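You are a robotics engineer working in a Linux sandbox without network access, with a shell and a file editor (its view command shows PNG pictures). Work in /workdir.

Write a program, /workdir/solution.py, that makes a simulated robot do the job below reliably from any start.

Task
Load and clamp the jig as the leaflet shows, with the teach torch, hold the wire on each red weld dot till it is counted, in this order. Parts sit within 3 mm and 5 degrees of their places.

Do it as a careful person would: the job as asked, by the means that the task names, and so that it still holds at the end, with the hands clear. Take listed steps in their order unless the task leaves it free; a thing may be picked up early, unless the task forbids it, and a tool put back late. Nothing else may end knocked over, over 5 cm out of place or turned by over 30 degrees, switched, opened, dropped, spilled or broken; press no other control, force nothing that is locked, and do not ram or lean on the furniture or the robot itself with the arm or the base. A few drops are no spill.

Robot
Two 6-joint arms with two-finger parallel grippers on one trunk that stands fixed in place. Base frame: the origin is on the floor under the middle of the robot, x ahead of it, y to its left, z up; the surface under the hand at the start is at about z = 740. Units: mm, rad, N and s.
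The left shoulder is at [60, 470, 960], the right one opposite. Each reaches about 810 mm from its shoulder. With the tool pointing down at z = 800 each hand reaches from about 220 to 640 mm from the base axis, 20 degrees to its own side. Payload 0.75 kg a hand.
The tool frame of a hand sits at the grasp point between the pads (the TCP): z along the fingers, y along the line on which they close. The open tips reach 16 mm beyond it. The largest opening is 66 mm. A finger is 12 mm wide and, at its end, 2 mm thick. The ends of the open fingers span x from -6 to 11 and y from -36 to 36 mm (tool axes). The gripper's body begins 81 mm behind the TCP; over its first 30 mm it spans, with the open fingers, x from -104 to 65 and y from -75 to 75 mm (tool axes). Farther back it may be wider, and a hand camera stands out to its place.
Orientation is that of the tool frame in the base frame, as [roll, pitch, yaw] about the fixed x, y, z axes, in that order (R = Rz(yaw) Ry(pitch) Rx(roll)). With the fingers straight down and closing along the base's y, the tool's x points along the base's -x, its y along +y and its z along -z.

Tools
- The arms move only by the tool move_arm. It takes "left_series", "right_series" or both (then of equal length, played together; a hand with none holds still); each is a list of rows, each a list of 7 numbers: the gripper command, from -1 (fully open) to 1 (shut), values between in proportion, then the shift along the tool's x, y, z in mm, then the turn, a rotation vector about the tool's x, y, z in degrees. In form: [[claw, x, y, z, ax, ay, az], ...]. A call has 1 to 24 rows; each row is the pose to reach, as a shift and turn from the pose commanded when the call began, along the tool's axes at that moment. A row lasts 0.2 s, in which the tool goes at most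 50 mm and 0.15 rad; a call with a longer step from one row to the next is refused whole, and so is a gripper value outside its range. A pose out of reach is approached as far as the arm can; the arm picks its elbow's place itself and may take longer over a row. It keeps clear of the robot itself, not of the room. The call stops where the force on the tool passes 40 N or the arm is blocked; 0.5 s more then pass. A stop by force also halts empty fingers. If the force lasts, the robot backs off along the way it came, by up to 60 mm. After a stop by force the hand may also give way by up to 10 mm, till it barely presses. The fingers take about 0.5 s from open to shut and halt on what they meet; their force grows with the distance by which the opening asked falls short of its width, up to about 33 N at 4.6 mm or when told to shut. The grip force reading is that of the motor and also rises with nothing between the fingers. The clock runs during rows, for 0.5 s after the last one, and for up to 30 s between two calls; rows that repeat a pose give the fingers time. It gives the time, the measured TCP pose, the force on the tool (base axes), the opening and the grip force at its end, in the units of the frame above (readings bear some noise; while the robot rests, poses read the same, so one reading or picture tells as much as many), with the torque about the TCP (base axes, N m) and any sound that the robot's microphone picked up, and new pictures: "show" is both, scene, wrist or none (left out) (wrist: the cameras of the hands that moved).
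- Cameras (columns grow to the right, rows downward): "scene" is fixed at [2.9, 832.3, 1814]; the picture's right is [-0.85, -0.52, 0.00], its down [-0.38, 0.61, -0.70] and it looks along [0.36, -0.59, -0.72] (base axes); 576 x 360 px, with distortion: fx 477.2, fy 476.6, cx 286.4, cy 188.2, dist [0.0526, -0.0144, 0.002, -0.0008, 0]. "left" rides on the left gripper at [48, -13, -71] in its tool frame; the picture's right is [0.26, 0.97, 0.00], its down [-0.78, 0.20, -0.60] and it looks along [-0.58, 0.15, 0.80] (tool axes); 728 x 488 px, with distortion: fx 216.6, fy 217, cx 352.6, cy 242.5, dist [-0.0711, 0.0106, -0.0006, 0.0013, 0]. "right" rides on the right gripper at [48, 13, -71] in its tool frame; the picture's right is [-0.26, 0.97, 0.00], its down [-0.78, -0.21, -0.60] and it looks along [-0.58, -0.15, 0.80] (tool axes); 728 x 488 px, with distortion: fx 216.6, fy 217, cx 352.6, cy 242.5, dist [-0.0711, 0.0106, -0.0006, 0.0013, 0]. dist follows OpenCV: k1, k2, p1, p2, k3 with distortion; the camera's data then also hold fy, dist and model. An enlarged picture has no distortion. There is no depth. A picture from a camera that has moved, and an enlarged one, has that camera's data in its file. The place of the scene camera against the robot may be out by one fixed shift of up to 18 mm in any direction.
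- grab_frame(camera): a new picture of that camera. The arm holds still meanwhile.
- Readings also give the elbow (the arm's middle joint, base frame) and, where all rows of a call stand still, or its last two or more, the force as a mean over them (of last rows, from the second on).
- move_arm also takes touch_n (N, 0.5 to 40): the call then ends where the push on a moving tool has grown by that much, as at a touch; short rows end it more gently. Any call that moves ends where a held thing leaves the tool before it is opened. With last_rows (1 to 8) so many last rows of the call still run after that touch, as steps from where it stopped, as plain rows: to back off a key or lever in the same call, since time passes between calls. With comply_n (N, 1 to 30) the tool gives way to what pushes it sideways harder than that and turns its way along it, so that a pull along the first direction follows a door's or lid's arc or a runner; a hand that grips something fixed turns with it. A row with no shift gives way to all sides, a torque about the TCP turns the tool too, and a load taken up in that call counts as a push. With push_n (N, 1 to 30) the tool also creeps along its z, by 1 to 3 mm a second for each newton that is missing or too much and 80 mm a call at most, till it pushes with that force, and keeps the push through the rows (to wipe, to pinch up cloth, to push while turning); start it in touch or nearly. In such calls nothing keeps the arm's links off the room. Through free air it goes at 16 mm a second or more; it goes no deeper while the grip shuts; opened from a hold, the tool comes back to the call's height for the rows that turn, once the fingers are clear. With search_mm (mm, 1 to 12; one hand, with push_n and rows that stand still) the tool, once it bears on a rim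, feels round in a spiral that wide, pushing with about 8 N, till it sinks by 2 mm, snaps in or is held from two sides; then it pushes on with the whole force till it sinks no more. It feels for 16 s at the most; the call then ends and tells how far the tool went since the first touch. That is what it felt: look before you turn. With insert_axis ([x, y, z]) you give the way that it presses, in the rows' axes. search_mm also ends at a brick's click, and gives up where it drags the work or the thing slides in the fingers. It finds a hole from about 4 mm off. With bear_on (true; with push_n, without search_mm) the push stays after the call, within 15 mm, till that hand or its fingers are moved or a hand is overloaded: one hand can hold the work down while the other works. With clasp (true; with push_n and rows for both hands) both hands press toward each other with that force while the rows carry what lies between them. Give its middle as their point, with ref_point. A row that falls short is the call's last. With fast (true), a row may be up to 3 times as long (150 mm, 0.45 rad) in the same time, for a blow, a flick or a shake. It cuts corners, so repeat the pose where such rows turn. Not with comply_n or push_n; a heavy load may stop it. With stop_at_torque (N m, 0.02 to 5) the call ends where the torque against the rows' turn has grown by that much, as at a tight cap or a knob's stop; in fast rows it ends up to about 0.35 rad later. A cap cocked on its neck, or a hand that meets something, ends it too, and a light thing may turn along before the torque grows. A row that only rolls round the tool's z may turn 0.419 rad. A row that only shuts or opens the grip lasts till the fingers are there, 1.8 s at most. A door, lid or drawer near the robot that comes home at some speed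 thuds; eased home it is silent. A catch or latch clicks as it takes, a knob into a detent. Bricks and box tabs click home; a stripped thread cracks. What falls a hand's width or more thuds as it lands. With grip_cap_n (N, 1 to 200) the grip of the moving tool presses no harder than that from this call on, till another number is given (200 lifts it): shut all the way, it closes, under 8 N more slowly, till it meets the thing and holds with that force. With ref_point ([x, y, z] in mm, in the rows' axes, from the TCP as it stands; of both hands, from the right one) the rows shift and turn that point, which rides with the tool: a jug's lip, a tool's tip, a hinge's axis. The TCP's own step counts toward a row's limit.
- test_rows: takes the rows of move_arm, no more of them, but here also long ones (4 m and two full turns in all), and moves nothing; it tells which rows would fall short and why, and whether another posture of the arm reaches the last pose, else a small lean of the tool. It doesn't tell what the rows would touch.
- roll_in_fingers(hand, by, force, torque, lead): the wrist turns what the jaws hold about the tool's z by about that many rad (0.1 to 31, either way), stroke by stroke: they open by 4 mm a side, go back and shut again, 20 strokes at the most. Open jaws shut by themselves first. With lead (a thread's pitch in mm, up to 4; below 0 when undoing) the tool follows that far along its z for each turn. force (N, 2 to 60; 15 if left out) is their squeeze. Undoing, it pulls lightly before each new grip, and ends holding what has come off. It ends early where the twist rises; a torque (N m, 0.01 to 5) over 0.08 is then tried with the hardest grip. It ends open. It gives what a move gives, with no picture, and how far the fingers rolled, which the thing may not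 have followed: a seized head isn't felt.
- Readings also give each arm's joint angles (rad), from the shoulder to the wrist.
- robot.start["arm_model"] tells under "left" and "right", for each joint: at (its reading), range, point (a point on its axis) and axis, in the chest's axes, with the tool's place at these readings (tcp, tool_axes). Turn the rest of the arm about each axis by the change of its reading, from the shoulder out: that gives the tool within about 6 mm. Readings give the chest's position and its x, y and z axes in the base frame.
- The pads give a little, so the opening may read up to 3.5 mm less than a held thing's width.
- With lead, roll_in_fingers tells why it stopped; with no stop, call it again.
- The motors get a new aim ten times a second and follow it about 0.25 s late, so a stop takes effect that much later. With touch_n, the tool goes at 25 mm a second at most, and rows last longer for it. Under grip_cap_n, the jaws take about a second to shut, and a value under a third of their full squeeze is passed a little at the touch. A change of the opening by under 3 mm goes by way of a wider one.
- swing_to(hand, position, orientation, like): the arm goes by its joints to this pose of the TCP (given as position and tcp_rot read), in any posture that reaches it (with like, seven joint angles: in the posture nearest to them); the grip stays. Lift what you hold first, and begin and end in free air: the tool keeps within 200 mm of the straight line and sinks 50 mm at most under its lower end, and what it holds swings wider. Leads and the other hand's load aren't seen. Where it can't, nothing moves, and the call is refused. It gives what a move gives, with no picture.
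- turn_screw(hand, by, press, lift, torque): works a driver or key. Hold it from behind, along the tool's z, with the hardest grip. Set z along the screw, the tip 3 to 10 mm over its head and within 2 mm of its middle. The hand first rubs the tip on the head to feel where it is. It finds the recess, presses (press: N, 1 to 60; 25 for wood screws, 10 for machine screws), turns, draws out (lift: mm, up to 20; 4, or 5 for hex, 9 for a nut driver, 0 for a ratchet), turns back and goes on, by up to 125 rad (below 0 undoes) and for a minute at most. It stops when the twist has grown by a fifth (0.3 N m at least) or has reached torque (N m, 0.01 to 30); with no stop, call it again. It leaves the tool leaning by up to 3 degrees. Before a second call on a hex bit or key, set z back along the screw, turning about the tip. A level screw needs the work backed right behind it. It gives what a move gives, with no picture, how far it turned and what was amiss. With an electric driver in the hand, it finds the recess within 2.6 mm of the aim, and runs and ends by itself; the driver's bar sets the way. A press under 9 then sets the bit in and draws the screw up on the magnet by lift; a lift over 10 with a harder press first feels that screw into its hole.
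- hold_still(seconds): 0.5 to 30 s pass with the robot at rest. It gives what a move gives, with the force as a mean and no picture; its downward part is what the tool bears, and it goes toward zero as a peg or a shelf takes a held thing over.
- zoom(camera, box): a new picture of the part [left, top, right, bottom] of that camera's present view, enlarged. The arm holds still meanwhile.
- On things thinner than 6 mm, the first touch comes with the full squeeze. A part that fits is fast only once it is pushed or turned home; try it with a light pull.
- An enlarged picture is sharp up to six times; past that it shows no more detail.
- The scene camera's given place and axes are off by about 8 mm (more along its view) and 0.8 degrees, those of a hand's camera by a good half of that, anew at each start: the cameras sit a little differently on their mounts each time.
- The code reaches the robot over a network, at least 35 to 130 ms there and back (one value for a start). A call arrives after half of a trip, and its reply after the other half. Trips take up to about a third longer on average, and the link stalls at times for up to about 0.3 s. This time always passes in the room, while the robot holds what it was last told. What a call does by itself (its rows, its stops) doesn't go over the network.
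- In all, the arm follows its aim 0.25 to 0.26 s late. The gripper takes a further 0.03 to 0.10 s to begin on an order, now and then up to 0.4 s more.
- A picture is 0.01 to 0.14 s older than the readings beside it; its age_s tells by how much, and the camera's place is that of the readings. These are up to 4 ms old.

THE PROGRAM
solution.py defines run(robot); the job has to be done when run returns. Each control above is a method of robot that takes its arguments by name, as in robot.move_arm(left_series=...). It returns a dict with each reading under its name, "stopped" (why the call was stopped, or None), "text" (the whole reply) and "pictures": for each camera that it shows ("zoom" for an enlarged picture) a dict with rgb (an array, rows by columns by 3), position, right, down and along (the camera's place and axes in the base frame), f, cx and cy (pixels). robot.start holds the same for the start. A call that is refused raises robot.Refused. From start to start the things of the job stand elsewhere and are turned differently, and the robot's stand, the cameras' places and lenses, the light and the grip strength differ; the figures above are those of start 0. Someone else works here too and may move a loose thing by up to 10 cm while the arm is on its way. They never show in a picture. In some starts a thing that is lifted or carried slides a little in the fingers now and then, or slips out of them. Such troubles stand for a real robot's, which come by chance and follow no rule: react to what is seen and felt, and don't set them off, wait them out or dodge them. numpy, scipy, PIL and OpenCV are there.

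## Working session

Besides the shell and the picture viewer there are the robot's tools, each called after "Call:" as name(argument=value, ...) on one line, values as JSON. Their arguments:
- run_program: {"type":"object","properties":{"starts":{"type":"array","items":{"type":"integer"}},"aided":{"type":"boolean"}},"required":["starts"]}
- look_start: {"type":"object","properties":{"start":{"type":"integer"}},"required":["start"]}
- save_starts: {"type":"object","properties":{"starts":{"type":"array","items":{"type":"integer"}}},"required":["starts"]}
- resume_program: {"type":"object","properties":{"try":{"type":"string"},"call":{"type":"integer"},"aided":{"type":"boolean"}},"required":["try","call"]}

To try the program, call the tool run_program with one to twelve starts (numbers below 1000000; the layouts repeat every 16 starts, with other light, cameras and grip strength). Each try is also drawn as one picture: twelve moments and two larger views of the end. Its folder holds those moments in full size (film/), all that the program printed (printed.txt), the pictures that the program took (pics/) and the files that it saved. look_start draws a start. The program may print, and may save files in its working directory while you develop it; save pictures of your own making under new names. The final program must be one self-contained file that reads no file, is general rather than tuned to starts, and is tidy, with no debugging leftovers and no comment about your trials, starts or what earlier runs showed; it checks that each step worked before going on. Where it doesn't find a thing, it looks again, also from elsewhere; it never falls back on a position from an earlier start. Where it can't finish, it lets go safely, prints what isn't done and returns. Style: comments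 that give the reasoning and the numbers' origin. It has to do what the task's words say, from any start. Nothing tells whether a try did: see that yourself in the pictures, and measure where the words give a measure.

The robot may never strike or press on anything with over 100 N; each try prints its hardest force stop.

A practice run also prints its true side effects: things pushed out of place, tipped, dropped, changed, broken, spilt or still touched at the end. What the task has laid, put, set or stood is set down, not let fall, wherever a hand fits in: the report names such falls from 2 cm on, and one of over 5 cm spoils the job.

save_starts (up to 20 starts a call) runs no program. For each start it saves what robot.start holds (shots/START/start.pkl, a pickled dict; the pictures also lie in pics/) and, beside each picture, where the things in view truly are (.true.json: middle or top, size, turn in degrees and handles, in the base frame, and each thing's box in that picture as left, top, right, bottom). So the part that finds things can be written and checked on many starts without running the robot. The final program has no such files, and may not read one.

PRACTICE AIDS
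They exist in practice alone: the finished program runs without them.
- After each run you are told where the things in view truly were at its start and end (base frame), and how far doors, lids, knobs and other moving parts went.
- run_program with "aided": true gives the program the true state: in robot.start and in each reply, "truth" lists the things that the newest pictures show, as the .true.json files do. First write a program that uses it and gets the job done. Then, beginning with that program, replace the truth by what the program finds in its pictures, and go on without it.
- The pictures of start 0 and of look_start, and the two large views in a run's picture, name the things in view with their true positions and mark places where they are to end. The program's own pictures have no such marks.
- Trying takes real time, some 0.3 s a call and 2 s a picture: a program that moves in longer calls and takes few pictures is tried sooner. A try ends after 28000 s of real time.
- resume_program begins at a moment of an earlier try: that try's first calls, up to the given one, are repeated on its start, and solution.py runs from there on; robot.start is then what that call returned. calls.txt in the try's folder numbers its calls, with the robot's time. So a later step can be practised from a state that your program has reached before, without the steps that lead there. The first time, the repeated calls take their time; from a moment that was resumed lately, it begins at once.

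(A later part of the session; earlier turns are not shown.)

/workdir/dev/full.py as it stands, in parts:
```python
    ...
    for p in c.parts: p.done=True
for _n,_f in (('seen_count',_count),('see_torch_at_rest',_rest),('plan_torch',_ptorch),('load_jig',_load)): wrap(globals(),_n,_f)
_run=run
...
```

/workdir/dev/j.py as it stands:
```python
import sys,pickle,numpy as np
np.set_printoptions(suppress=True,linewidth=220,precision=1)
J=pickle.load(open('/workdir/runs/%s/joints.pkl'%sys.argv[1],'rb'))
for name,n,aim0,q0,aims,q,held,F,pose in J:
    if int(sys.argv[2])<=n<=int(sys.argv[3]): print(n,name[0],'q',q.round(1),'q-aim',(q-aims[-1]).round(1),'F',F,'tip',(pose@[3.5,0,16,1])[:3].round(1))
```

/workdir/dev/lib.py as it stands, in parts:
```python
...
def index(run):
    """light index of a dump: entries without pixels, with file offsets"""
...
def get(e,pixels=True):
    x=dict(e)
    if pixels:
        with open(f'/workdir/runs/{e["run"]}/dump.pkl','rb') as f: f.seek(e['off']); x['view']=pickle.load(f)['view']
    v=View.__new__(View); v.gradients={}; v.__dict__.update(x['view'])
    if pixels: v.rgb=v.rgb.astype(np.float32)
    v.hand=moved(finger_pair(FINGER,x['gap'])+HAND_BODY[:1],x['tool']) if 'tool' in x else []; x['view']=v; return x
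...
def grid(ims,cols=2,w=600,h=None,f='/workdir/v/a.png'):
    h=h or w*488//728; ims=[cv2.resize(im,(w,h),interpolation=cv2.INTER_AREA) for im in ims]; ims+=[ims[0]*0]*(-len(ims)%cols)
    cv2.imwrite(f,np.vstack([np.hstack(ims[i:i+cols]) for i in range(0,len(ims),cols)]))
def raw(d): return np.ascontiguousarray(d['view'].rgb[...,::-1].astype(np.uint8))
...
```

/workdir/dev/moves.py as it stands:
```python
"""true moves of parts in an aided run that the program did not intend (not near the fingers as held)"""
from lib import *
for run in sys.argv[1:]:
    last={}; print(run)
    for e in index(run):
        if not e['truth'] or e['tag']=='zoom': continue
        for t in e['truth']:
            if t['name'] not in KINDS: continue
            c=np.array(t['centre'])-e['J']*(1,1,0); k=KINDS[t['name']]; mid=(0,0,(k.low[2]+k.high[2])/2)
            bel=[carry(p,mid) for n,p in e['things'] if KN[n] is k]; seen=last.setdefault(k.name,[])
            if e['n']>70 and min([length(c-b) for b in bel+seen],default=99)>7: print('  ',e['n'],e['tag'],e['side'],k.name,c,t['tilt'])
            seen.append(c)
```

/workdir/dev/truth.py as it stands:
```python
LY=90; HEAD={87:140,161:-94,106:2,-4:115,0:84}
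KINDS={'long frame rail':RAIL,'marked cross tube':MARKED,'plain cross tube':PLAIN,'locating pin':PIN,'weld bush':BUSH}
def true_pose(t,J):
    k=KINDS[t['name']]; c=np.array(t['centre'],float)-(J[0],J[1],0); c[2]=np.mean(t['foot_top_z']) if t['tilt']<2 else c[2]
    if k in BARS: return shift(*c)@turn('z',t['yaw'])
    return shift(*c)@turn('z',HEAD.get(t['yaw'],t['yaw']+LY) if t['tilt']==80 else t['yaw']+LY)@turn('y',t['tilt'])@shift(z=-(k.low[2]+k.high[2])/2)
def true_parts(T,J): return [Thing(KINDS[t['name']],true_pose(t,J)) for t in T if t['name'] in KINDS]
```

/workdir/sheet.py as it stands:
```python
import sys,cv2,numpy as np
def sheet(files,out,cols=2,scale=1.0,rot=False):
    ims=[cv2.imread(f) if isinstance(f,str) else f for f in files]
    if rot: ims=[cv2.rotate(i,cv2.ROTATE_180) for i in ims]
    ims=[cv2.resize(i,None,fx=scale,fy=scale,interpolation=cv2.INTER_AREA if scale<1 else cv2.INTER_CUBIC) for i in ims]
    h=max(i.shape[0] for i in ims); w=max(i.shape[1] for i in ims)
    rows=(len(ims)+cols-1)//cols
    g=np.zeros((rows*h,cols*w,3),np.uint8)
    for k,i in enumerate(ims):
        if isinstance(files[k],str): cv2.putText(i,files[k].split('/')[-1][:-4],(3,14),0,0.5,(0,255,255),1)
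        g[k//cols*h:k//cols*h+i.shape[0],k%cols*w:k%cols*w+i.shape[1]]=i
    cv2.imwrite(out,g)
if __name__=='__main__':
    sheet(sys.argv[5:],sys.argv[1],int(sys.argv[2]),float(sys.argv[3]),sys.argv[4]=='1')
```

Call:
run_program(starts=[131,132,133,136,140,141,145], aided=true)

```text
start 131: the program ran to its end; ended at 1516 s after 836 calls; force stops 1, the hardest at 40 N; side effects: none; picture: runs/019_start131/film.png
truly, at the start (base frame, mm): long frame rail middle [478.0, 220.0, 752.0], turned 1.0 degrees; long frame rail middle [649.0, 79.0, 752.0], turned 85.0 degrees; marked cross tube middle [449.0, 322.0, 752.0], turned 172.0 degrees; plain cross tube middle [523.0, 407.0, 752.0], turned 10.0 degrees; marked cross tube middle [638.0, 299.0, 752.0], turned -105.0 degrees; weld bush middle [331.0, -41.0, 758.0], turned 7.0 degrees; weld bush middle [455.0, -100.0, 774.0], turned -39.0 degrees; weld bush middle [298.0, -308.0, 758.0], turned -150.0 degrees; locating pin middle [492.0, -236.0, 769.0], turned -46.0 degrees; locating pin middle [420.0, -238.0, 769.0], turned -172.0 degrees; locating pin middle [668.0, -105.0, 769.0], turned -78.0 degrees; teach torch middle [495.0, -385.0, 816.0], turned -180.0 degrees; small weld jig middle [480.0, -40.0, 770.0], turned -90.0 degrees; first jig toggle clamp middle [358.0, 2.0, 795.0], turned to 100.0 degrees (shut 0.0, open 100.0); second jig toggle clamp middle [358.0, -82.0, 795.0], turned to 100.0 degrees (shut 0.0, open 100.0); fourth jig toggle clamp middle [602.0, -82.0, 795.0], turned to 100.0 degrees (shut 0.0, open 100.0)
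truly, at the end (base frame, mm): long frame rail middle [422.0, -40.0, 768.0], turned -90.0 degrees; long frame rail middle [538.0, -39.0, 768.0], turned 90.0 degrees; marked cross tube middle [480.0, 78.0, 768.0], turned 0.0 degrees; plain cross tube middle [480.0, -40.0, 768.0], turned 180.0 degrees; marked cross tube middle [480.0, -157.0, 768.0], turned 180.0 degrees; weld bush middle [538.0, 43.0, 775.0], turned -16.0 degrees; weld bush middle [422.0, 42.0, 775.0], turned -122.0 degrees; weld bush middle [422.0, -122.0, 775.0], turned -170.0 degrees; weld bush middle [538.0, -121.0, 775.0], turned 2.0 degrees; locating pin middle [480.0, -40.0, 773.0], turned 128.0 degrees; locating pin middle [480.0, -157.0, 773.0], turned 143.0 degrees; locating pin middle [480.0, 78.0, 773.0], turned -37.0 degrees; teach torch middle [496.0, -384.0, 816.0], turned -180.0 degrees; small weld jig middle [480.0, -40.0, 770.0], turned -90.0 degrees; second jig toggle clamp middle [389.0, -82.0, 815.0], turned to -0.0 degrees (shut 0.0, open 100.0); first jig toggle clamp middle [389.0, 2.0, 815.0], turned to -0.0 degrees (shut 0.0, open 100.0)
truly, parts that move: first jig toggle clamp turns from 0 (shut) to 100 (open) degrees: 100 at the start, -0 to 100 on the way, -0 at the end; second jig toggle clamp turns from 0 (shut) to 100 (open) degrees: 100 at the start, -0 to 100 on the way, -0 at the end; fourth jig toggle clamp turns from 0 (shut) to 100 (open) degrees: 100 at the start, -0 to 100 on the way, -0 at the end; third jig toggle clamp turns from 0 (shut) to 100 (open) degrees: 99.8 at the start, -0 to 99.8 on the way, -0 at the end

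start 132: the program ran to its end; ended at 1201 s after 664 calls; force stops 0; side effects: none; picture: runs/019_start132/film.png
truly, at the start (base frame, mm): long frame rail middle [517.0, 77.0, 752.0], turned 2.0 degrees; long frame rail middle [473.0, 147.0, 752.0], turned 2.0 degrees; marked cross tube middle [322.0, 211.0, 752.0], turned 19.0 degrees; plain cross tube middle [564.0, 248.0, 752.0], turned -167.0 degrees; marked cross tube middle [440.0, 272.0, 752.0], turned 133.0 degrees; weld bush middle [414.0, -544.0, 758.0], turned 75.0 degrees; weld bush middle [439.0, -139.0, 774.0], turned -126.0 degrees; weld bush middle [336.0, -238.0, 758.0], turned 171.0 degrees; weld bush middle [483.0, -423.0, 758.0], turned -104.0 degrees; locating pin middle [515.0, -375.0, 772.0], turned -90.0 degrees; locating pin middle [723.0, -385.0, 769.0], turned 179.0 degrees; locating pin middle [676.0, -205.0, 769.0], turned 116.0 degrees; teach torch middle [495.0, -485.0, 816.0], turned -180.0 degrees; small weld jig middle [480.0, -140.0, 770.0], turned -90.0 degrees; first jig toggle clamp middle [358.0, -98.0, 795.0], turned to 100.0 degrees (shut 0.0, open 100.0); second jig toggle clamp middle [358.0, -182.0, 795.0], turned to 100.0 degrees (shut 0.0, open 100.0)
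truly, at the end (base frame, mm): long frame rail middle [538.0, -141.0, 768.0], turned 90.0 degrees; long frame rail middle [422.0, -140.0, 768.0], turned -90.0 degrees; marked cross tube middle [480.0, -22.0, 768.0], turned 180.0 degrees; plain cross tube middle [480.0, -140.0, 768.0], turned 180.0 degrees; marked cross tube middle [480.0, -257.0, 768.0], turned -180.0 degrees; weld bush middle [422.0, -222.0, 775.0], turned 163.0 degrees; weld bush middle [538.0, -59.0, 775.0], turned -64.0 degrees; weld bush middle [423.0, -58.0, 775.0], turned 90.0 degrees; weld bush middle [538.0, -223.0, 775.0], turned -36.0 degrees; locating pin middle [480.0, -140.0, 773.0], turned -56.0 degrees; locating pin middle [480.0, -258.0, 773.0], turned 133.0 degrees; locating pin middle [480.0, -22.0, 773.0], turned 153.0 degrees; teach torch middle [496.0, -486.0, 816.0], turned -178.0 degrees; small weld jig middle [480.0, -140.0, 770.0], turned -90.0 degrees; second jig toggle clamp middle [389.0, -182.0, 815.0], turned to -0.0 degrees (shut 0.0, open 100.0); first jig toggle clamp middle [389.0, -98.0, 815.0], turned to -0.0 degrees (shut 0.0, open 100.0)
truly, parts that move: first jig toggle clamp turns from 0 (shut) to 100 (open) degrees: 100 at the start, -0 to 100 on the way, -0 at the end; second jig toggle clamp turns from 0 (shut) to 100 (open) degrees: 100 at the start, -0 to 100 on the way, -0 at the end; fourth jig toggle clamp turns from 0 (shut) to 100 (open) degrees: 100 at the start, -0 to 100 on the way, -0 at the end; third jig toggle clamp turns from 0 (shut) to 100 (open) degrees: 100 at the start, -0 to 100 on the way, -0 at the end

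start 133: the program ran to its end; ended at 1237 s after 729 calls; force stops 1, the hardest at 40 N; side effects: none; picture: runs/019_start133/film.png
truly, at the start (base frame, mm): long frame rail middle [457.0, 127.0, 752.0], turned -6.0 degrees; long frame rail middle [390.0, 187.0, 752.0], turned -1.0 degrees; marked cross tube middle [479.0, 287.0, 752.0], turned -15.0 degrees; plain cross tube middle [324.0, 325.0, 752.0], turned -16.0 degrees; marked cross tube middle [618.0, 257.0, 752.0], turned -77.0 degrees; weld bush middle [339.0, 20.0, 774.0], turned 135.0 degrees; weld bush middle [365.0, -236.0, 774.0], turned 65.0 degrees; weld bush middle [298.0, -196.0, 758.0], turned 173.0 degrees; locating pin middle [638.0, -309.0, 769.0], turned 20.0 degrees; locating pin middle [335.0, -541.0, 769.0], turned 180.0 degrees; locating pin middle [611.0, 21.0, 769.0], turned -156.0 degrees; teach torch middle [445.0, -435.0, 816.0], turned -180.0 degrees; small weld jig middle [430.0, -90.0, 770.0], turned -90.0 degrees; first jig toggle clamp middle [308.0, -48.0, 795.0], turned to 100.0 degrees (shut 0.0, open 100.0); second jig toggle clamp middle [308.0, -132.0, 795.0], turned to 100.0 degrees (shut 0.0, open 100.0); third jig toggle clamp middle [552.0, -48.0, 795.0], turned to 100.0 degrees (shut 0.0, open 100.0)
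truly, at the end (base frame, mm): long frame rail middle [488.0, -90.0, 768.0], turned -90.0 degrees; long frame rail middle [373.0, -90.0, 768.0], turned 90.0 degrees; marked cross tube middle [430.0, 28.0, 768.0], turned -180.0 degrees; plain cross tube middle [430.0, -90.0, 768.0], turned 180.0 degrees; marked cross tube middle [430.0, -207.0, 768.0], turned -180.0 degrees; weld bush middle [373.0, -171.0, 775.0], turned 81.0 degrees; weld bush middle [488.0, -8.0, 775.0], turned -143.0 degrees; weld bush middle [488.0, -172.0, 775.0], turned 34.0 degrees; weld bush middle [373.0, -8.0, 775.0], turned -21.0 degrees; locating pin middle [430.0, -90.0, 773.0], turned 109.0 degrees; locating pin middle [430.0, -208.0, 773.0], turned -120.0 degrees; locating pin middle [430.0, 27.0, 773.0], turned 137.0 degrees; teach torch middle [446.0, -436.0, 816.0], turned -179.0 degrees; small weld jig middle [430.0, -90.0, 770.0], turned -90.0 degrees; second jig toggle clamp middle [339.0, -132.0, 815.0], turned to -0.0 degrees (shut 0.0, open 100.0); first jig toggle clamp middle [339.0, -48.0, 815.0], turned to -0.0 degrees (shut 0.0, open 100.0)
truly, parts that move: first jig toggle clamp turns from 0 (shut) to 100 (open) degrees: 100 at the start, -0 to 100 on the way, -0 at the end; second jig toggle clamp turns from 0 (shut) to 100 (open) degrees: 100 at the start, -0 to 100 on the way, -0 at the end; third jig toggle clamp turns from 0 (shut) to 100 (open) degrees: 100 at the start, -0 to 100 on the way, -0 at the end; fourth jig toggle clamp turns from 0 (shut) to 100 (open) degrees: 100 at the start, -0 to 100 on the way, -0 at the end

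start 136: the program ran to its end; ended at 1298 s after 758 calls; force stops 0; side effects: none; picture: runs/019_start136/film.png
truly, at the start (base frame, mm): long frame rail middle [550.0, 194.0, 752.0], turned 1.0 degrees; long frame rail middle [400.0, 271.0, 752.0], turned 16.0 degrees; marked cross tube middle [565.0, 399.0, 752.0], turned 116.0 degrees; plain cross tube middle [637.0, 380.0, 752.0], turned -88.0 degrees; marked cross tube middle [349.0, 412.0, 752.0], turned -127.0 degrees; weld bush middle [485.0, -151.0, 774.0], turned -108.0 degrees; weld bush middle [569.0, -324.0, 758.0], turned -94.0 degrees; weld bush middle [557.0, -52.0, 774.0], turned -111.0 degrees; weld bush middle [288.0, -328.0, 758.0], turned -121.0 degrees; locating pin middle [312.0, -174.0, 769.0], turned -166.0 degrees; locating pin middle [495.0, -237.0, 769.0], turned 174.0 degrees; locating pin middle [706.0, -185.0, 769.0], turned -154.0 degrees; teach torch middle [495.0, -385.0, 816.0], turned -180.0 degrees; small weld jig middle [480.0, -40.0, 770.0], turned -90.0 degrees; first jig toggle clamp middle [358.0, 2.0, 795.0], turned to 100.0 degrees (shut 0.0, open 100.0); second jig toggle clamp middle [358.0, -82.0, 795.0], turned to 100.0 degrees (shut 0.0, open 100.0)
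truly, at the end (base frame, mm): long frame rail middle [538.0, -40.0, 768.0], turned -90.0 degrees; long frame rail middle [423.0, -40.0, 768.0], turned 90.0 degrees; marked cross tube middle [480.0, 78.0, 768.0], turned 0.0 degrees; plain cross tube middle [480.0, -40.0, 768.0], turned 0.0 degrees; marked cross tube middle [480.0, -158.0, 768.0], turned 0.0 degrees; weld bush middle [422.0, 42.0, 775.0], turned 66.0 degrees; weld bush middle [538.0, -122.0, 775.0], turned -1.0 degrees; weld bush middle [538.0, 41.0, 775.0], turned -98.0 degrees; weld bush middle [423.0, -122.0, 775.0], turned -164.0 degrees; locating pin middle [480.0, 78.0, 773.0], turned 99.0 degrees; locating pin middle [480.0, -40.0, 773.0], turned -19.0 degrees; locating pin middle [480.0, -158.0, 773.0], turned -51.0 degrees; teach torch middle [495.0, -386.0, 816.0], turned -179.0 degrees; small weld jig middle [480.0, -40.0, 770.0], turned -90.0 degrees; second jig toggle clamp middle [389.0, -82.0, 815.0], turned to -0.0 degrees (shut 0.0, open 100.0); first jig toggle clamp middle [389.0, 2.0, 815.0], turned to -0.0 degrees (shut 0.0, open 100.0)
truly, parts that move: first jig toggle clamp turns from 0 (shut) to 100 (open) degrees: 100 at the start, -0 to 100 on the way, -0 at the end; second jig toggle clamp turns from 0 (shut) to 100 (open) degrees: 100 at the start, -0 to 100 on the way, -0 at the end; fourth jig toggle clamp turns from 0 (shut) to 100 (open) degrees: 100 at the start, -0 to 100 on the way, -0 at the end; third jig toggle clamp turns from 0 (shut) to 100 (open) degrees: 100 at the start, -0 to 100 on the way, -0 at the end

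start 140: the program ran to its end; ended at 1442 s after 775 calls; force stops 0; side effects: none; picture: runs/019_start140/film.png
truly, at the start (base frame, mm): long frame rail middle [492.0, 119.0, 752.0], turned 5.0 degrees; long frame rail middle [415.0, 376.0, 752.0], turned -52.0 degrees; marked cross tube middle [477.0, 208.0, 752.0], turned -23.0 degrees; plain cross tube middle [571.0, 325.0, 752.0], turned 118.0 degrees; marked cross tube middle [627.0, 201.0, 752.0], turned -159.0 degrees; weld bush middle [510.0, -156.0, 774.0], turned -59.0 degrees; weld bush middle [559.0, -170.0, 774.0], turned -158.0 degrees; weld bush middle [661.0, -223.0, 758.0], turned 58.0 degrees; weld bush middle [442.0, -13.0, 774.0], turned -80.0 degrees; locating pin middle [401.0, -358.0, 769.0], turned -22.0 degrees; locating pin middle [376.0, -250.0, 769.0], turned -11.0 degrees; locating pin middle [358.0, -293.0, 769.0], turned 28.0 degrees; teach torch middle [545.0, -435.0, 816.0], turned -180.0 degrees; small weld jig middle [530.0, -90.0, 770.0], turned -90.0 degrees; first jig toggle clamp middle [408.0, -48.0, 795.0], turned to 100.0 degrees (shut 0.0, open 100.0); second jig toggle clamp middle [408.0, -132.0, 795.0], turned to 100.0 degrees (shut 0.0, open 100.0)
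truly, at the end (base frame, mm): long frame rail middle [588.0, -90.0, 768.0], turned 90.0 degrees; long frame rail middle [472.0, -89.0, 768.0], turned 90.0 degrees; marked cross tube middle [530.0, 27.0, 768.0], turned -180.0 degrees; plain cross tube middle [530.0, -90.0, 768.0], turned 0.0 degrees; marked cross tube middle [530.0, -208.0, 768.0], turned -180.0 degrees; weld bush middle [472.0, -7.0, 775.0], turned 173.0 degrees; weld bush middle [472.0, -171.0, 775.0], turned 40.0 degrees; weld bush middle [588.0, -172.0, 775.0], turned 32.0 degrees; weld bush middle [588.0, -8.0, 775.0], turned -72.0 degrees; locating pin middle [530.0, -208.0, 773.0], turned 4.0 degrees; locating pin middle [530.0, 27.0, 773.0], turned 117.0 degrees; locating pin middle [530.0, -90.0, 773.0], turned 157.0 degrees; teach torch middle [549.0, -436.0, 818.0], turned 179.0 degrees; small weld jig middle [530.0, -90.0, 770.0], turned -90.0 degrees; second jig toggle clamp middle [439.0, -132.0, 815.0], turned to -0.0 degrees (shut 0.0, open 100.0); first jig toggle clamp middle [439.0, -48.0, 815.0], turned to -0.0 degrees (shut 0.0, open 100.0)
truly, parts that move: first jig toggle clamp turns from 0 (shut) to 100 (open) degrees: 100 at the start, -0 to 100 on the way, -0 at the end; second jig toggle clamp turns from 0 (shut) to 100 (open) degrees: 100 at the start, -0 to 100 on the way, -0 at the end; fourth jig toggle clamp turns from 0 (shut) to 100 (open) degrees: 100 at the start, -0 to 100 on the way, -0 at the end; third jig toggle clamp turns from 0 (shut) to 100 (open) degrees: 100 at the start, -0 to 100 on the way, -0 at the end

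start 141: the program ran to its end; ended at 1377 s after 726 calls; force stops 0; side effects: none; picture: runs/019_start141/film.png
truly, at the start (base frame, mm): long frame rail middle [523.0, 283.0, 752.0], turned -173.0 degrees; long frame rail middle [450.0, 382.0, 752.0], turned -5.0 degrees; marked cross tube middle [295.0, 220.0, 752.0], turned 110.0 degrees; plain cross tube middle [648.0, 409.0, 752.0], turned -161.0 degrees; marked cross tube middle [348.0, 476.0, 752.0], turned -89.0 degrees; weld bush middle [648.0, -141.0, 749.0], turned 0.0 degrees; weld bush middle [342.0, -85.0, 758.0], turned 43.0 degrees; weld bush middle [556.0, -87.0, 774.0], turned 83.0 degrees; weld bush middle [426.0, -233.0, 758.0], turned -168.0 degrees; locating pin middle [648.0, -331.0, 769.0], turned 30.0 degrees; locating pin middle [642.0, -90.0, 769.0], turned -151.0 degrees; locating pin middle [460.0, -344.0, 769.0], turned -50.0 degrees; teach torch middle [495.0, -285.0, 816.0], turned -180.0 degrees; small weld jig middle [480.0, 60.0, 770.0], turned -90.0 degrees; first jig toggle clamp middle [358.0, 102.0, 795.0], turned to 100.0 degrees (shut 0.0, open 100.0); second jig toggle clamp middle [358.0, 18.0, 795.0], turned to 100.0 degrees (shut 0.0, open 100.0)
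truly, at the end (base frame, mm): long frame rail middle [537.0, 60.0, 768.0], turned 90.0 degrees; long frame rail middle [423.0, 61.0, 768.0], turned 90.0 degrees; marked cross tube middle [480.0, 178.0, 768.0], turned 180.0 degrees; plain cross tube middle [480.0, 60.0, 768.0], turned 180.0 degrees; marked cross tube middle [480.0, -58.0, 768.0], turned 0.0 degrees; weld bush middle [423.0, -22.0, 775.0], turned 48.0 degrees; weld bush middle [423.0, 143.0, 775.0], turned -78.0 degrees; weld bush middle [538.0, 141.0, 775.0], turned 117.0 degrees; weld bush middle [537.0, -22.0, 775.0], turned -25.0 degrees; locating pin middle [480.0, -58.0, 773.0], turned 58.0 degrees; locating pin middle [480.0, 178.0, 773.0], turned 94.0 degrees; locating pin middle [480.0, 60.0, 773.0], turned -117.0 degrees; teach torch middle [500.0, -285.0, 818.0], turned -180.0 degrees; small weld jig middle [480.0, 60.0, 770.0], turned -90.0 degrees; first jig toggle clamp middle [389.0, 102.0, 815.0], turned to -0.0 degrees (shut 0.0, open 100.0); second jig toggle clamp middle [389.0, 18.0, 815.0], turned to -0.0 degrees (shut 0.0, open 100.0)
truly, parts that move: first jig toggle clamp turns from 0 (shut) to 100 (open) degrees: 100 at the start, -0 to 100 on the way, -0 at the end; second jig toggle clamp turns from 0 (shut) to 100 (open) degrees: 100 at the start, -0 to 100 on the way, -0 at the end; third jig toggle clamp turns from 0 (shut) to 100 (open) degrees: 100 at the start, -0 to 100 on the way, -0 at the end; fourth jig toggle clamp turns from 0 (shut) to 100 (open) degrees: 100 at the start, -0 to 100 on the way, -0 at the end

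start 145: the program ran to its end; ended at 1566 s after 871 calls; force stops 3, the hardest at 40 N; side effects: none; picture: runs/019_start145/film.png
truly, at the start (base frame, mm): long frame rail middle [583.0, 271.0, 752.0], turned 23.0 degrees; long frame rail middle [483.0, 82.0, 752.0], turned 1.0 degrees; marked cross tube middle [393.0, 156.0, 752.0], turned 50.0 degrees; plain cross tube middle [452.0, 15.0, 752.0], turned -13.0 degrees; marked cross tube middle [603.0, 169.0, 752.0], turned 9.0 degrees; weld bush middle [524.0, -615.0, 758.0], turned -160.0 degrees; weld bush middle [575.0, -218.0, 774.0], turned -69.0 degrees; weld bush middle [477.0, -245.0, 774.0], turned -41.0 degrees; weld bush middle [536.0, -150.0, 765.0], turned 87.0 degrees; locating pin middle [369.0, -471.0, 769.0], turned -47.0 degrees; locating pin middle [608.0, -629.0, 769.0], turned 36.0 degrees; locating pin middle [699.0, -281.0, 769.0], turned 69.0 degrees; teach torch middle [545.0, -535.0, 816.0], turned -180.0 degrees; small weld jig middle [530.0, -190.0, 770.0], turned -90.0 degrees; first jig toggle clamp middle [408.0, -148.0, 795.0], turned to 100.0 degrees (shut 0.0, open 100.0); second jig toggle clamp middle [408.0, -232.0, 795.0], turned to 100.0 degrees (shut 0.0, open 100.0)
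truly, at the end (base frame, mm): long frame rail middle [473.0, -190.0, 768.0], turned 90.0 degrees; long frame rail middle [587.0, -190.0, 768.0], turned 90.0 degrees; marked cross tube middle [530.0, -308.0, 768.0], turned 0.0 degrees; plain cross tube middle [530.0, -190.0, 768.0], turned 180.0 degrees; marked cross tube middle [530.0, -73.0, 768.0], turned 180.0 degrees; weld bush middle [473.0, -272.0, 775.0], turned -111.0 degrees; weld bush middle [473.0, -108.0, 775.0], turned 120.0 degrees; weld bush middle [587.0, -272.0, 775.0], turned -148.0 degrees; weld bush middle [588.0, -108.0, 775.0], turned -3.0 degrees; locating pin middle [530.0, -190.0, 773.0], turned -148.0 degrees; locating pin middle [530.0, -308.0, 773.0], turned -112.0 degrees; locating pin middle [530.0, -73.0, 773.0], turned 117.0 degrees; teach torch middle [546.0, -536.0, 816.0], turned -179.0 degrees; small weld jig middle [530.0, -190.0, 770.0], turned -90.0 degrees; second jig toggle clamp middle [439.0, -232.0, 815.0], turned to -0.0 degrees (shut 0.0, open 100.0); first jig toggle clamp middle [439.0, -148.0, 815.0], turned to -0.0 degrees (shut 0.0, open 100.0)
truly, parts that move: first jig toggle clamp turns from 0 (shut) to 100 (open) degrees: 100 at the start, -0 to 100 on the way, -0 at the end; second jig toggle clamp turns from 0 (shut) to 100 (open) degrees: 100 at the start, -0 to 100 on the way, -0 at the end; fourth jig toggle clamp turns from 0 (shut) to 100 (open) degrees: 100 at the start, -0 to 100 on the way, -0 at the end; third jig toggle clamp turns from 0 (shut) to 100 (open) degrees: 100 at the start, -0 to 100 on the way, -0 at the end
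```

```bash
cd /workdir/dev; export OMP_NUM_THREADS=1 OPENBLAS_NUM_THREADS=1; for s in 131 132 133 136 140 141 145; do echo == $s; ./lg 019_start$s | grep -E "PRINT|stopped|body|PUT FAILED|TORCH seen|DRAG|NONE" | cut -c1-170; python moves.py 019_start$s; done
```

```text
== 131
113 !! stopped in row 2 (left hand): the force on the tool passed its limit at 40 N 
156 PUT FAILED
166 PUT FAILED
179 PUT FAILED
292 PUT FAILED
293 !! stopped in row 6 (right hand): the held thing left the tool; the commanded pose is now the measured one 
293 PRINT Trying again: the plain tube slipped out of the fingers.
447 PUT FAILED
631 PUT FAILED
773 TORCH seen c(0.93 0.3) 0.78 [-.5 .9 -.9 -.1 -.1 0] [(array([ 15., -345., 816.]), -180.0, 0)]
835 TORCH seen c(0.90 0.2) 0.81 [.5 2.2 -.6 1.1 .5 .1] [(array([ 16., -344., 816.]), -180.0, 0)]
836 PRINT The jig is loaded and clamped, and all four dots are counted.
019_start131
   291 check_grip right plain tube [  0.   0. 790.] 10
   297 look_at right plain tube [ -3.  23. 768.] 180
== 132
590 TORCH seen c(0.83 0.6) 0.75 [-.8 1.1 -.4 2 .3 -.2] [(array([ 15., -345., 816.]), -180.0, 0)]
662 TORCH seen c(0.85 0.3) 0.73 [.8 1 .3 .9 .5 1.4] [(array([ 16., -346., 816.]), -178.0, 0)]
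664 PRINT The jig is loaded and clamped, and all four dots are counted.
019_start132
== 133
119 !! stopped in row 1 (left hand): the force on the tool passed its limit at 40 N 
144 PUT FAILED
274 PUT FAILED
660 TORCH seen c(0.89 0.4) 0.84 [-1 1 -.8 1.2 0 -.1] [(array([ 15., -345., 816.]), -180.0, 0)]
727 TORCH seen c(0.88 0.3) 0.81 [.8 .8 0 -.7 .1 .7] [(array([ 16., -346., 816.]), -179.0, 0)]
729 PRINT The jig is loaded and clamped, and all four dots are counted.
019_start133
== 136
102 PUT FAILED
113 PUT FAILED
304 PUT FAILED
432 PUT FAILED
521 PUT FAILED
534 PUT FAILED
679 TORCH seen c(0.91 0.5) 0.79 [-.4 .9 -.4 .6 .1 0] [(array([ 15., -345., 816.]), -180.0, 0)]
757 TORCH seen c(0.91 0.4) 0.82 [.2 .9 -.1 1.3 .4 .6] [(array([ 15., -346., 816.]), -179.0, 0)]
758 PRINT The jig is loaded and clamped, and all four dots are counted.
019_start136
== 140
542 PUT FAILED
551 PUT FAILED
564 PUT FAILED
712 TORCH seen c(0.77 0.5) 0.70 [-.5 1.1 .1 .8 .2 -.2] [(array([ 15., -345., 816.]), -180.0, 0)]
773 TORCH seen c(0.82 0.3) 0.72 [.2 -.1 2.9 -.6 -3.7 -.8] [(array([ 19., -346., 818.]), 179.0, 4)]
775 PRINT The jig is loaded and clamped, and all four dots are counted.
019_start140
== 141
160 PUT FAILED
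258 PUT FAILED
403 PUT FAILED
414 PUT FAILED
463 PRINT Trying again: the bush is not where it was.
658 TORCH seen c(0.91 0.4) 0.82 [-.3 1.2 .1 1.5 .6 -.1] [(array([ 15., -345., 816.]), -180.0, 0)]
725 TORCH seen c(0.91 0.3) 0.80 [.9 1.1 3.3 -.5 -4.5 -.1] [(array([ 20., -345., 818.]), -180.0, 5)]
726 PRINT The jig is loaded and clamped, and all four dots are counted.
019_start141
== 145
129 !! stopped in row 2 (right hand): the force on the tool passed its limit at 40 N 
130 !! stopped in row 11 (right hand): the force on the tool passed its limit at 40 N 
132 !! stopped in row 9 (right hand): the force on the tool passed its limit at 40 N 
430 PUT FAILED
556 PUT FAILED
566 PUT FAILED
607 PUT FAILED
793 TORCH seen c(0.85 0.4) 0.70 [-.2 .9 -.4 0 -.6 0] [(array([ 15., -345., 816.]), -180.0, 0)]
869 TORCH seen c(0.87 0.2) 0.77 [.2 1.1 .1 .3 -1.4 1.6] [(array([ 16., -346., 816.]), -179.0, 0)]
871 PRINT The jig is loaded and clamped, and all four dots are counted.
019_start145
   175 check_grip left rail [-123.  276.  762.] 1
   262 check_grip right marked tube [ -2. 116. 791.] 7
```

```bash
cd /workdir/dev; export OMP_NUM_THREADS=1 OPENBLAS_NUM_THREADS=1; ./lg 019_start145 | awk '$1>112 && $1<140' | cut -c1-200; python j.py 019_start145 124 134; ./lg 019_start131 | awk '$1>60 && $1<200 || $1>265 && $1<330' | cut -c1-200; python j.py 019_start131 284 294;  cat > r8.py <<'E'
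from lib import *
ims=[]
for s in (131,132,133,136,140,141,145):
    E=[e for e in index('019_start%d'%s) if e['tag']=='see_torch_at_rest']; im=raw(get(E[-1])); cv2.putText(im,str(s),(5,25),0,1,(0,255,255),2); ims.append(im)
E=[e for e in index('019_start141') if e['tag']=='check_grip']; ims.append(raw(get(E[-1])))
E=[e for e in index('019_start141') if e['tag']=='see_torch_at_rest']; ims.append(raw(get(E[0])))
grid(ims,3,480)
E
python r8.py
```

```text
116 MOVE rail [-47 270 752] tilt 0 r+28@60 -> [58 0 768] cost 17
120 exam c(- 0.0) 0.95 mv 3.4 T[-.1 .6 0] 0/0
129 !! stopped in row 2 (right hand): the force on the tool passed its limit at 40 N 
130 !! stopped in row 11 (right hand): the force on the tool passed its limit at 40 N 
132 !! stopped in row 9 (right hand): the force on the tool passed its limit at 40 N 
139 grip c(0.84 0.7) 0.90/2 mv 2.9 [57.6 1.2 798.5] T[.6 .2 0] 1/0
124 r q [  64.2   64.9   43.5  -28.6   53.  -107.1] q-aim [-0.1  0.4  0.6  0.6  0.4 -0.7] F [-13.5, -27.9, 6.4] tip [-106.7  272.1  751.6]
125 r q [  64.2   65.    43.4  -29.    52.7 -106.6] q-aim [-0.1  0.5  0.5  0.1  0.  -0.2] F [-7.3, -13.8, 5.3] tip [-105.   273.   752.7]
126 r q [  64.2   65.    43.5  -29.2   52.6 -106.5] q-aim [-0.1  0.5  0.6 -0.  -0.1 -0.1] F [-6.2, -13.7, 5.1] tip [-104.8  273.   752.7]
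127 r q [  64.2   61.6   43.6  -27.4   56.6 -108.6] q-aim [-0.1  3.2  1.   0.2 -0.1  0.2] F [3.9, 9.1, -10.5] tip [-107.8  270.4  784.4]
128 r q [  64.2   61.5   42.6  -27.6   57.2 -109.2] q-aim [-0.1  3.9  0.2  0.6  0.4 -0.2] F [3.7, 7.7, -9.6] tip [-105.5  272.3  791.3]
129 r q [  64.3   60.7   43.6  -28.2   56.5 -108.6] q-aim [-0.1  3.6 -0.   0.2  0.1 -0.1] F [-5.2, -10.8, 0.3] tip [-104.9  272.8  796.4]
130 r q [  63.    42.8   33.1  -22.    88.8 -114.5] q-aim [  49.2   -6.4  -29.   -49.2   22.1 -201.4] F [8.2, 16.3, 7.3] tip [-128.   210.3 1018.5]
132 r q [ 49.8  37.5  34.1  -9.7  96.8 -58.5] q-aim [  36.1  -11.7  -28.   -36.9   30.  -145.4] F [0.1, -0.8, 2.4] tip [ -84.4  120.6 1046.8]
62 spot right c(0.85 0.3) zooms 6
68 spot left c(0.80 1.2) zooms 1 ra[168 118]T[-.9 -.9 0] 0/0
73 spot right c(0.91 1.5) zooms 1 bu[46 -425]T[-1.5 1.8 0] 0/0
73 MOVE bush [-27 -59 780] tilt 0 r-0 -> [-165 -90 764] cost 7
76 exam c(0.87 1.1) 0.89 mv 2.6 T[.1 -.6 0] 0/0
89 grip c(0.86 1.1) 0.83/2 mv 1.2 [-163.8 -90.6 779.2] T[.2 -.6 -.8] 0/0
93 MOVE rail [168 118 752] tilt 0 l+28@60 -> [58 0 768] cost 31
98 exam c(0.75 0.7) 0.93 mv 0.4 T[-1.1 -.9 0] 0/0
113 !! stopped in row 2 (left hand): the force on the tool passed its limit at 40 N 
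115 grip c(0.85 1.4) 0.88/2 mv 9.2 [59.2 -.9 787.6] T[.2 -.9 .6] 2/0
118 grip c(0.85 0.1) 0.86/2 mv 1.1 [61.3 -2.1 817.3] T[.3 -1.1 .3] 1/0
125 grip c(0.82 0.2) 0.89/2 mv 4.0 [57.8 .2 773.1] T[.8 -.8 1.1] 1/0
130 seat c(0.86 0.4) 0.97 mv 2.6 T[.2 -1.1 1.5] 1/0
130 MOVE rail [-2 259 752] tilt 0 l-48@-45 -> [-58 0 768] cost 9
134 exam c(0.83 1.2) 0.91 mv 0.5 T[-.3 -.7 0] 0/0
150 grip c(- 0.0) 0.79/2 mv 1.1 [-58.6 2 791.8] T[.4 1 .8] 1/0
154 grip c(0.68 2.0) 0.90/2 mv 4.9 [-58.5 .8 775] T[-1.5 1.9 1.1] 1/0
156 PUT FAILED
156 MOVE rail [-58 1 775] tilt 1 l-47@-46 -> [-58 0 768] cost 3
160 grip c(- 0.0) 0.80/2 mv 1.8 [-57.6 -.5 797.3] T[-1.6 1.5 .8] 1/0
165 grip c(0.60 0.5) 0.91/2 mv 5.8 [-58.1 -.4 775.7] T[-1.1 1.6 .7] 2/0
166 PUT FAILED
166 MOVE rail [-58 0 776] tilt 2 l-45@-47 -> [-58 0 768] cost 3
170 grip c(- 0.0) 0.81/110 mv 12.8 [-56.6 -.9 794.9] T[-1.6 2.1 .9] 4/0
173 grip c(- 0.0) 0.71/2 mv 0.5 [-58.5 -.6 796.4] T[-1.5 1.4 .4] 0/0
178 grip c(- 0.0) 0.86/2 mv 1.3 [-56.7 -1 778.1] T[-.7 1 .6] 1/0
179 PUT FAILED
179 MOVE rail [-57 -1 778] tilt 1 l-48@-47 -> [-21 240 752] cost 9
184 grip c(0.71 0.9) 0.69/2 mv 1.1 [-19.8 238.2 768.1] T[1.2 -.8 -.4] 0/0
188 MOVE rail [-21 240 752] tilt 0 l+42@45 -> [-58 0 768] cost 9
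192 exam c(0.86 1.5) 0.94 mv 1.4 T[.7 -.2 0] 0/0
269 grip c(0.71 0.3) 0.92/2 mv 1.9 [-163 132.3 767.8] T[0 -.7 .8] 0/0
273 MOVE plain tube [-165 135 752] tilt 0 r+20@0 -> [0 0 768] cost 2
278 exam c(0.80 0.7) 0.95 mv 1.7 T[.7 .2 0] 0/0
292 grip c(0.80 1.2) 0.73/110 mv 30.5 [-2.9 -1.3 798.9] T[-2.9 -1.3 8.9] 25/0
292 PUT FAILED
292 MOVE plain tube [-3 -1 799] tilt 25 r+45@-1 -> [-165 -156 752] cost 15
293 !! stopped in row 6 (right hand): the held thing left the tool; the commanded pose is now the measured one 
293 PRINT Trying again: the plain tube slipped out of the fingers.
298 spot right c(0.77 0.6) zooms 1 pl[-2 23]T[.8 .1 .5] 0/0
298 MOVE plain tube [-2 23 768] tilt 0 l-28@10 -> [-165 120 752] cost 12
304 exam c(0.63 0.5) 0.95 mv 1.5 T[-.3 -.6 .5] 0/0
318 grip c(- 0.0) 0.81/2 mv 0.8 [-164.6 119.4 768] T[.4 -.6 0] 0/0
322 MOVE plain tube [-165 120 752] tilt 0 r+20@0 -> [0 0 768] cost 2
328 exam c(0.85 0.2) 0.96 mv 2.4 T[.4 -.2 -.5] 0/0
284 r q [ 62.3  52.9  60.   12.   51.3 146.2] q-aim [-0.1  3.6  0.6  0.2 -0.1 -0.2] F [-0.4, 1.7, -9.2] tip [-165.2  129.2  771.6]
285 r q [ 62.3  51.5  60.   11.5  50.8 146.6] q-aim [-0.2  3.6  0.6 -0.2  0.   0.1] F [2.7, 3.6, -8.6] tip [-160.7  133.8  786.6]
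286 r q [ 62.3  51.1  59.8  12.   51.3 146.5] q-aim [-0.2  3.7  0.5 -0.3  0.   0.3] F [-0.2, 0.8, -8.7] tip [-162.6  135.   791.2]
289 r q [  51.6   48.6   59.   -18.2   60.4 -120. ] q-aim [0.1 0.8 0.2 0.1 0.1 0. ] F [1.8, 1.9, 4.7] tip [  1.9   0.8 821.1]
290 r q [  51.6   49.8   60.   -18.6   58.4 -119.1] q-aim [ 0.   0.7  0.4  0.1 -0.1  0.2] F [2.0, 2.6, 4.8] tip [  1.8   0.2 805. ]
291 r q [  51.6   49.7   60.   -18.6   58.3 -119.1] q-aim [ 0.   0.7  0.4  0.  -0.2  0.2] F [0.2, 2.6, 4.9] tip [  1.8   0.  804.6]
293 r q [  51.8   39.5   57.5  -16.8   70.  -122.7] q-aim [-13.8  -0.3 -35.8  16.9 -10.2 -86.9] F [-4.3, -4.2, 1.9] tip [ -9.2  -8.8 915.4]
294 r q [  51.8   39.6   57.5  -16.8   69.7 -122.8] q-aim [-0.   0.   0.1 -0.1 -0.2 -0.1] F [-2.0, -1.7, -2.2] tip [ -8.6  -8.7 914.8]
```

View /workdir/v/a.png

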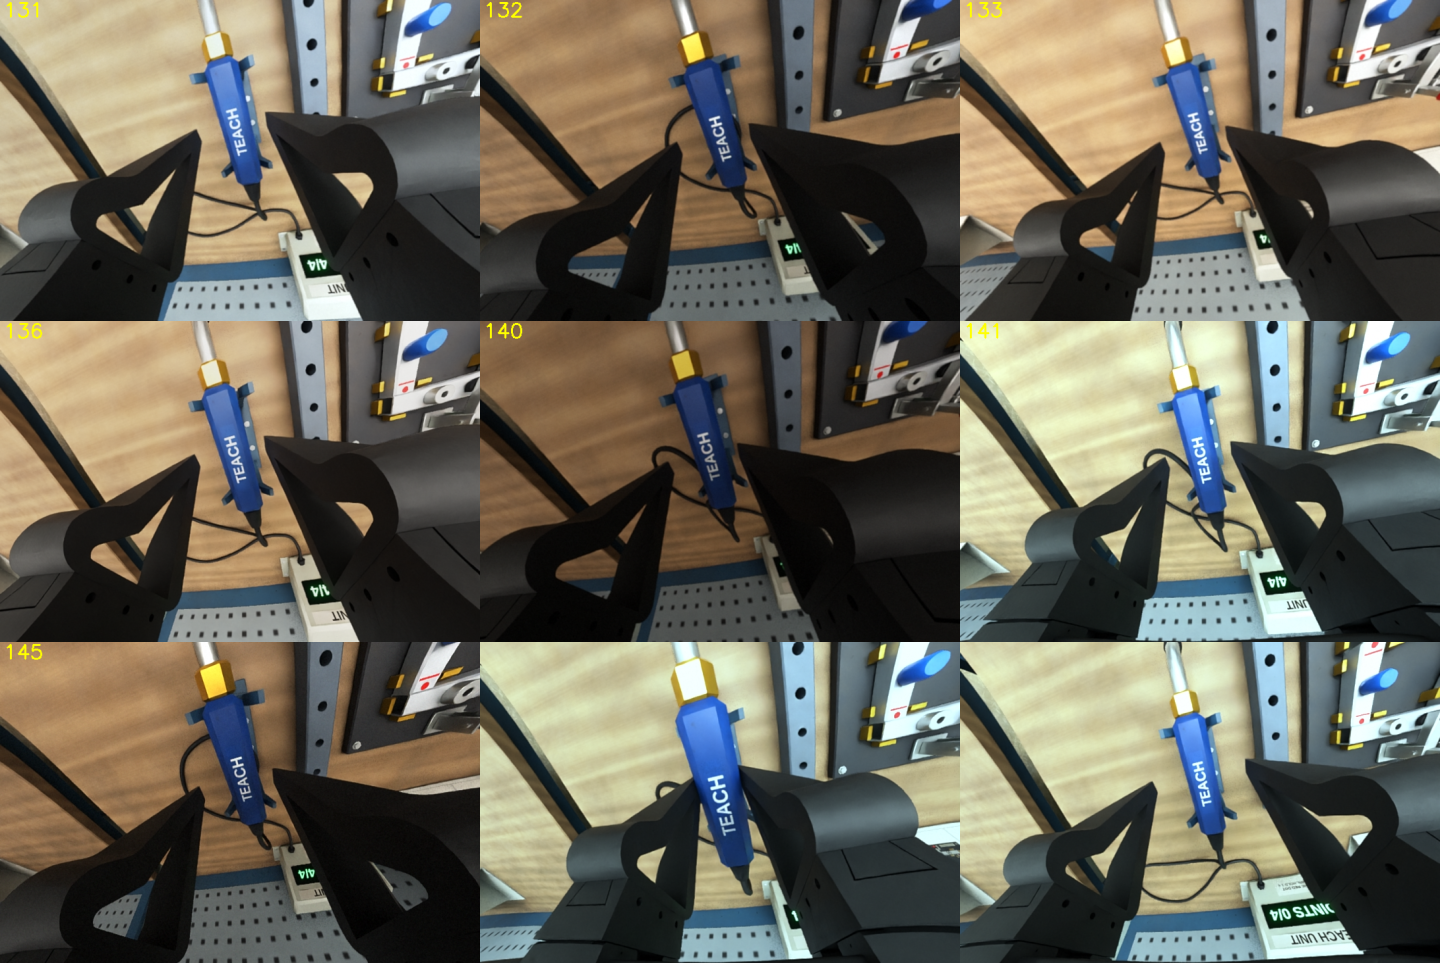

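```bash
cd /workdir/dev; export OMP_NUM_THREADS=1 OPENBLAS_NUM_THREADS=1; python b_wire.py 019_start{131,132,133,136,140,141,145}; grep -h "TORCH seen" ../runs/01[5678]*/log.txt | sed 's/.*\[(array//' | tr -s ' ' | grep -v "15., -345., 816.\]), -180.0, 0" | tr '\n' ' '; cat > r9.py <<'E'
from lib import *
ims=[]
for s in (131,140,141,145):
    I=index('019_start%d'%s); n0=[e['n'] for e in I if e['tag']=='see_torch_at_rest'][0]
    E=[e for e in I if e['tag']=='check_grip' and e['n']>n0]
    for e in (E[1],E[-2]):
        im=raw(get(e)); cv2.putText(im,str(s),(5,25),0,1,(0,255,255),2); ims.append(im)
    im=cv2.imread(sorted(glob.glob('/workdir/runs/019_start%d/film/*'%s))[11]); ims.append(im)
grid(ims,3,450)
E
python r9.py; ls ../runs/019_start140/film
```

```text
019_start131 sight [-0.4  0.3  0.8]
  0 OK scene-hand [-0.4 -0.1  2.1] [ 0.  -1.3  0.4]
  1 OK scene-hand [ 0.4 -0.3  2.5] [ 0.7 -0.7 -0.5]
  2 OK scene-hand [-0.7 -0.1  2.1] [ 0.  -0.7 -0. ]
  3 OK scene-hand [-0.7  0.   1.5] [-1.3 -0.6 -0.8]
019_start132 sight [-0.2  0.6  0.8]
  0 OK scene-hand [-2.6 -1.3  0.9] [0.1 0.8 0.4]
  1 OK scene-hand [-2.3 -1.5  1.7] [-0.7 -1.  -1. ]
  2 OK scene-hand [-1.9  0.   0.7] [-1.2 -3.3 -0.5]
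  3 OK scene-hand [-1.5 -0.7  2. ] [-1.2 -0.3 -0.2]
019_start133 sight [-0.3  0.5  0.8]
  0 OK scene-hand [-1.5 -1.2  1.5] [-0.3 -1.5 -0.2]
  1 OK scene-hand [-0.5 -1.7  2.1] [ 1.8 -1.4 -0.7]
  2 OK scene-hand [-1.3  0.2  1.5] [ 0.3 -1.9 -0.8]
  3 OK scene-hand [-0.7 -1.   1.6] [ 0.2 -1.2 -1.3]
019_start136 sight [-0.3  0.6  0.7]
  0 OK scene-hand [-0.7 -0.5  2.3] [ 0.  -0.3  0.2]
  1 OK scene-hand [-0.6 -0.8  2.7] [-0.2 -0.4 -2.1]
  2 OK scene-hand [-0.5  0.2  2.9] [ 0.1 -0.3 -0.3]
  3 OK scene-hand [-0.8  0.1  3. ] [ 1.1 -0.5 -0. ]
019_start140 sight [-0.2  0.8  0.6]
  0 OK scene-hand [-0.   0.   2.2] [ 1.  -1.6 -0.2]
  1 OK scene-hand [ 0.7 -0.4  2.9] [ 0.8 -1.3 -2.1]
  2 OK scene-hand [ 0.8 -1.3  2.6] [ 0.3 -1.5 -4.9]
  3 OK scene-hand [ 2.4 -1.8  4.5] [ 0.  -0.7 -2.1]
019_start141 sight [-0.3  0.7  0.6]
  0 OK scene-hand [-2.  -2.   1.2] [ 0.6 -0.9 -1. ]
  1 OK scene-hand [-0.8 -0.7  2.5] [-0.5 -1.6 -0.8]
  2 OK scene-hand [-3.8  0.8  0.3] [-1.   2.3 -1.6]
  3 OK scene-hand [-2.3 -0.6  2.2] [-1.1 -1.1 -3.5]
019_start145 sight [-0.3  0.7  0.7]
  0 OK scene-hand [ 0.1 -0.4  2.1] [ 0.5 -1.  -0.8]
  1 OK scene-hand [ 0.4 -0.4  2.8] [ 1.6  0.8 -0.4]
  2 OK scene-hand [-0.1 -0.3  1.9] [ 0.3 -0.7 -1.4]
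  3 OK scene-hand [-0.3 -0.5  2.9] [-0.2 -0.1  0. ]
([ 16., -346., 816.]), -179.0, 0)] ([ 22., -346., 819.]), -179.0, 7)] ([ 21., -343., 819.]), -178.0, 7)] ([ 16., -345., 816.]), -179.0, 0)] ([ 20., -344., 819.]), -177.0, 8)] ([ 18., -345., 816.]), -179.0, 0)] ([ 16., -345., 816.]), -180.0, 0)] ([ 15., -346., 816.]), 180.0, 0)] ([ 17., -346., 816.]), -178.0, 0)] ([ 16., -345., 816.]), -179.0, 0)] ([ 16., -345., 816.]), -179.0, 0)] ([ 19., -345., 818.]), -178.0, 5)] ([ 15., -346., 816.]), -178.0, 0)] 00_0s.png
01_47s.png
02_87s.png
03_153s.png
04_217s.png
05_338s.png
06_469s.png
07_685s.png
08_808s.png
09_994s.png
10_1176s.png
11_1442s.png
```

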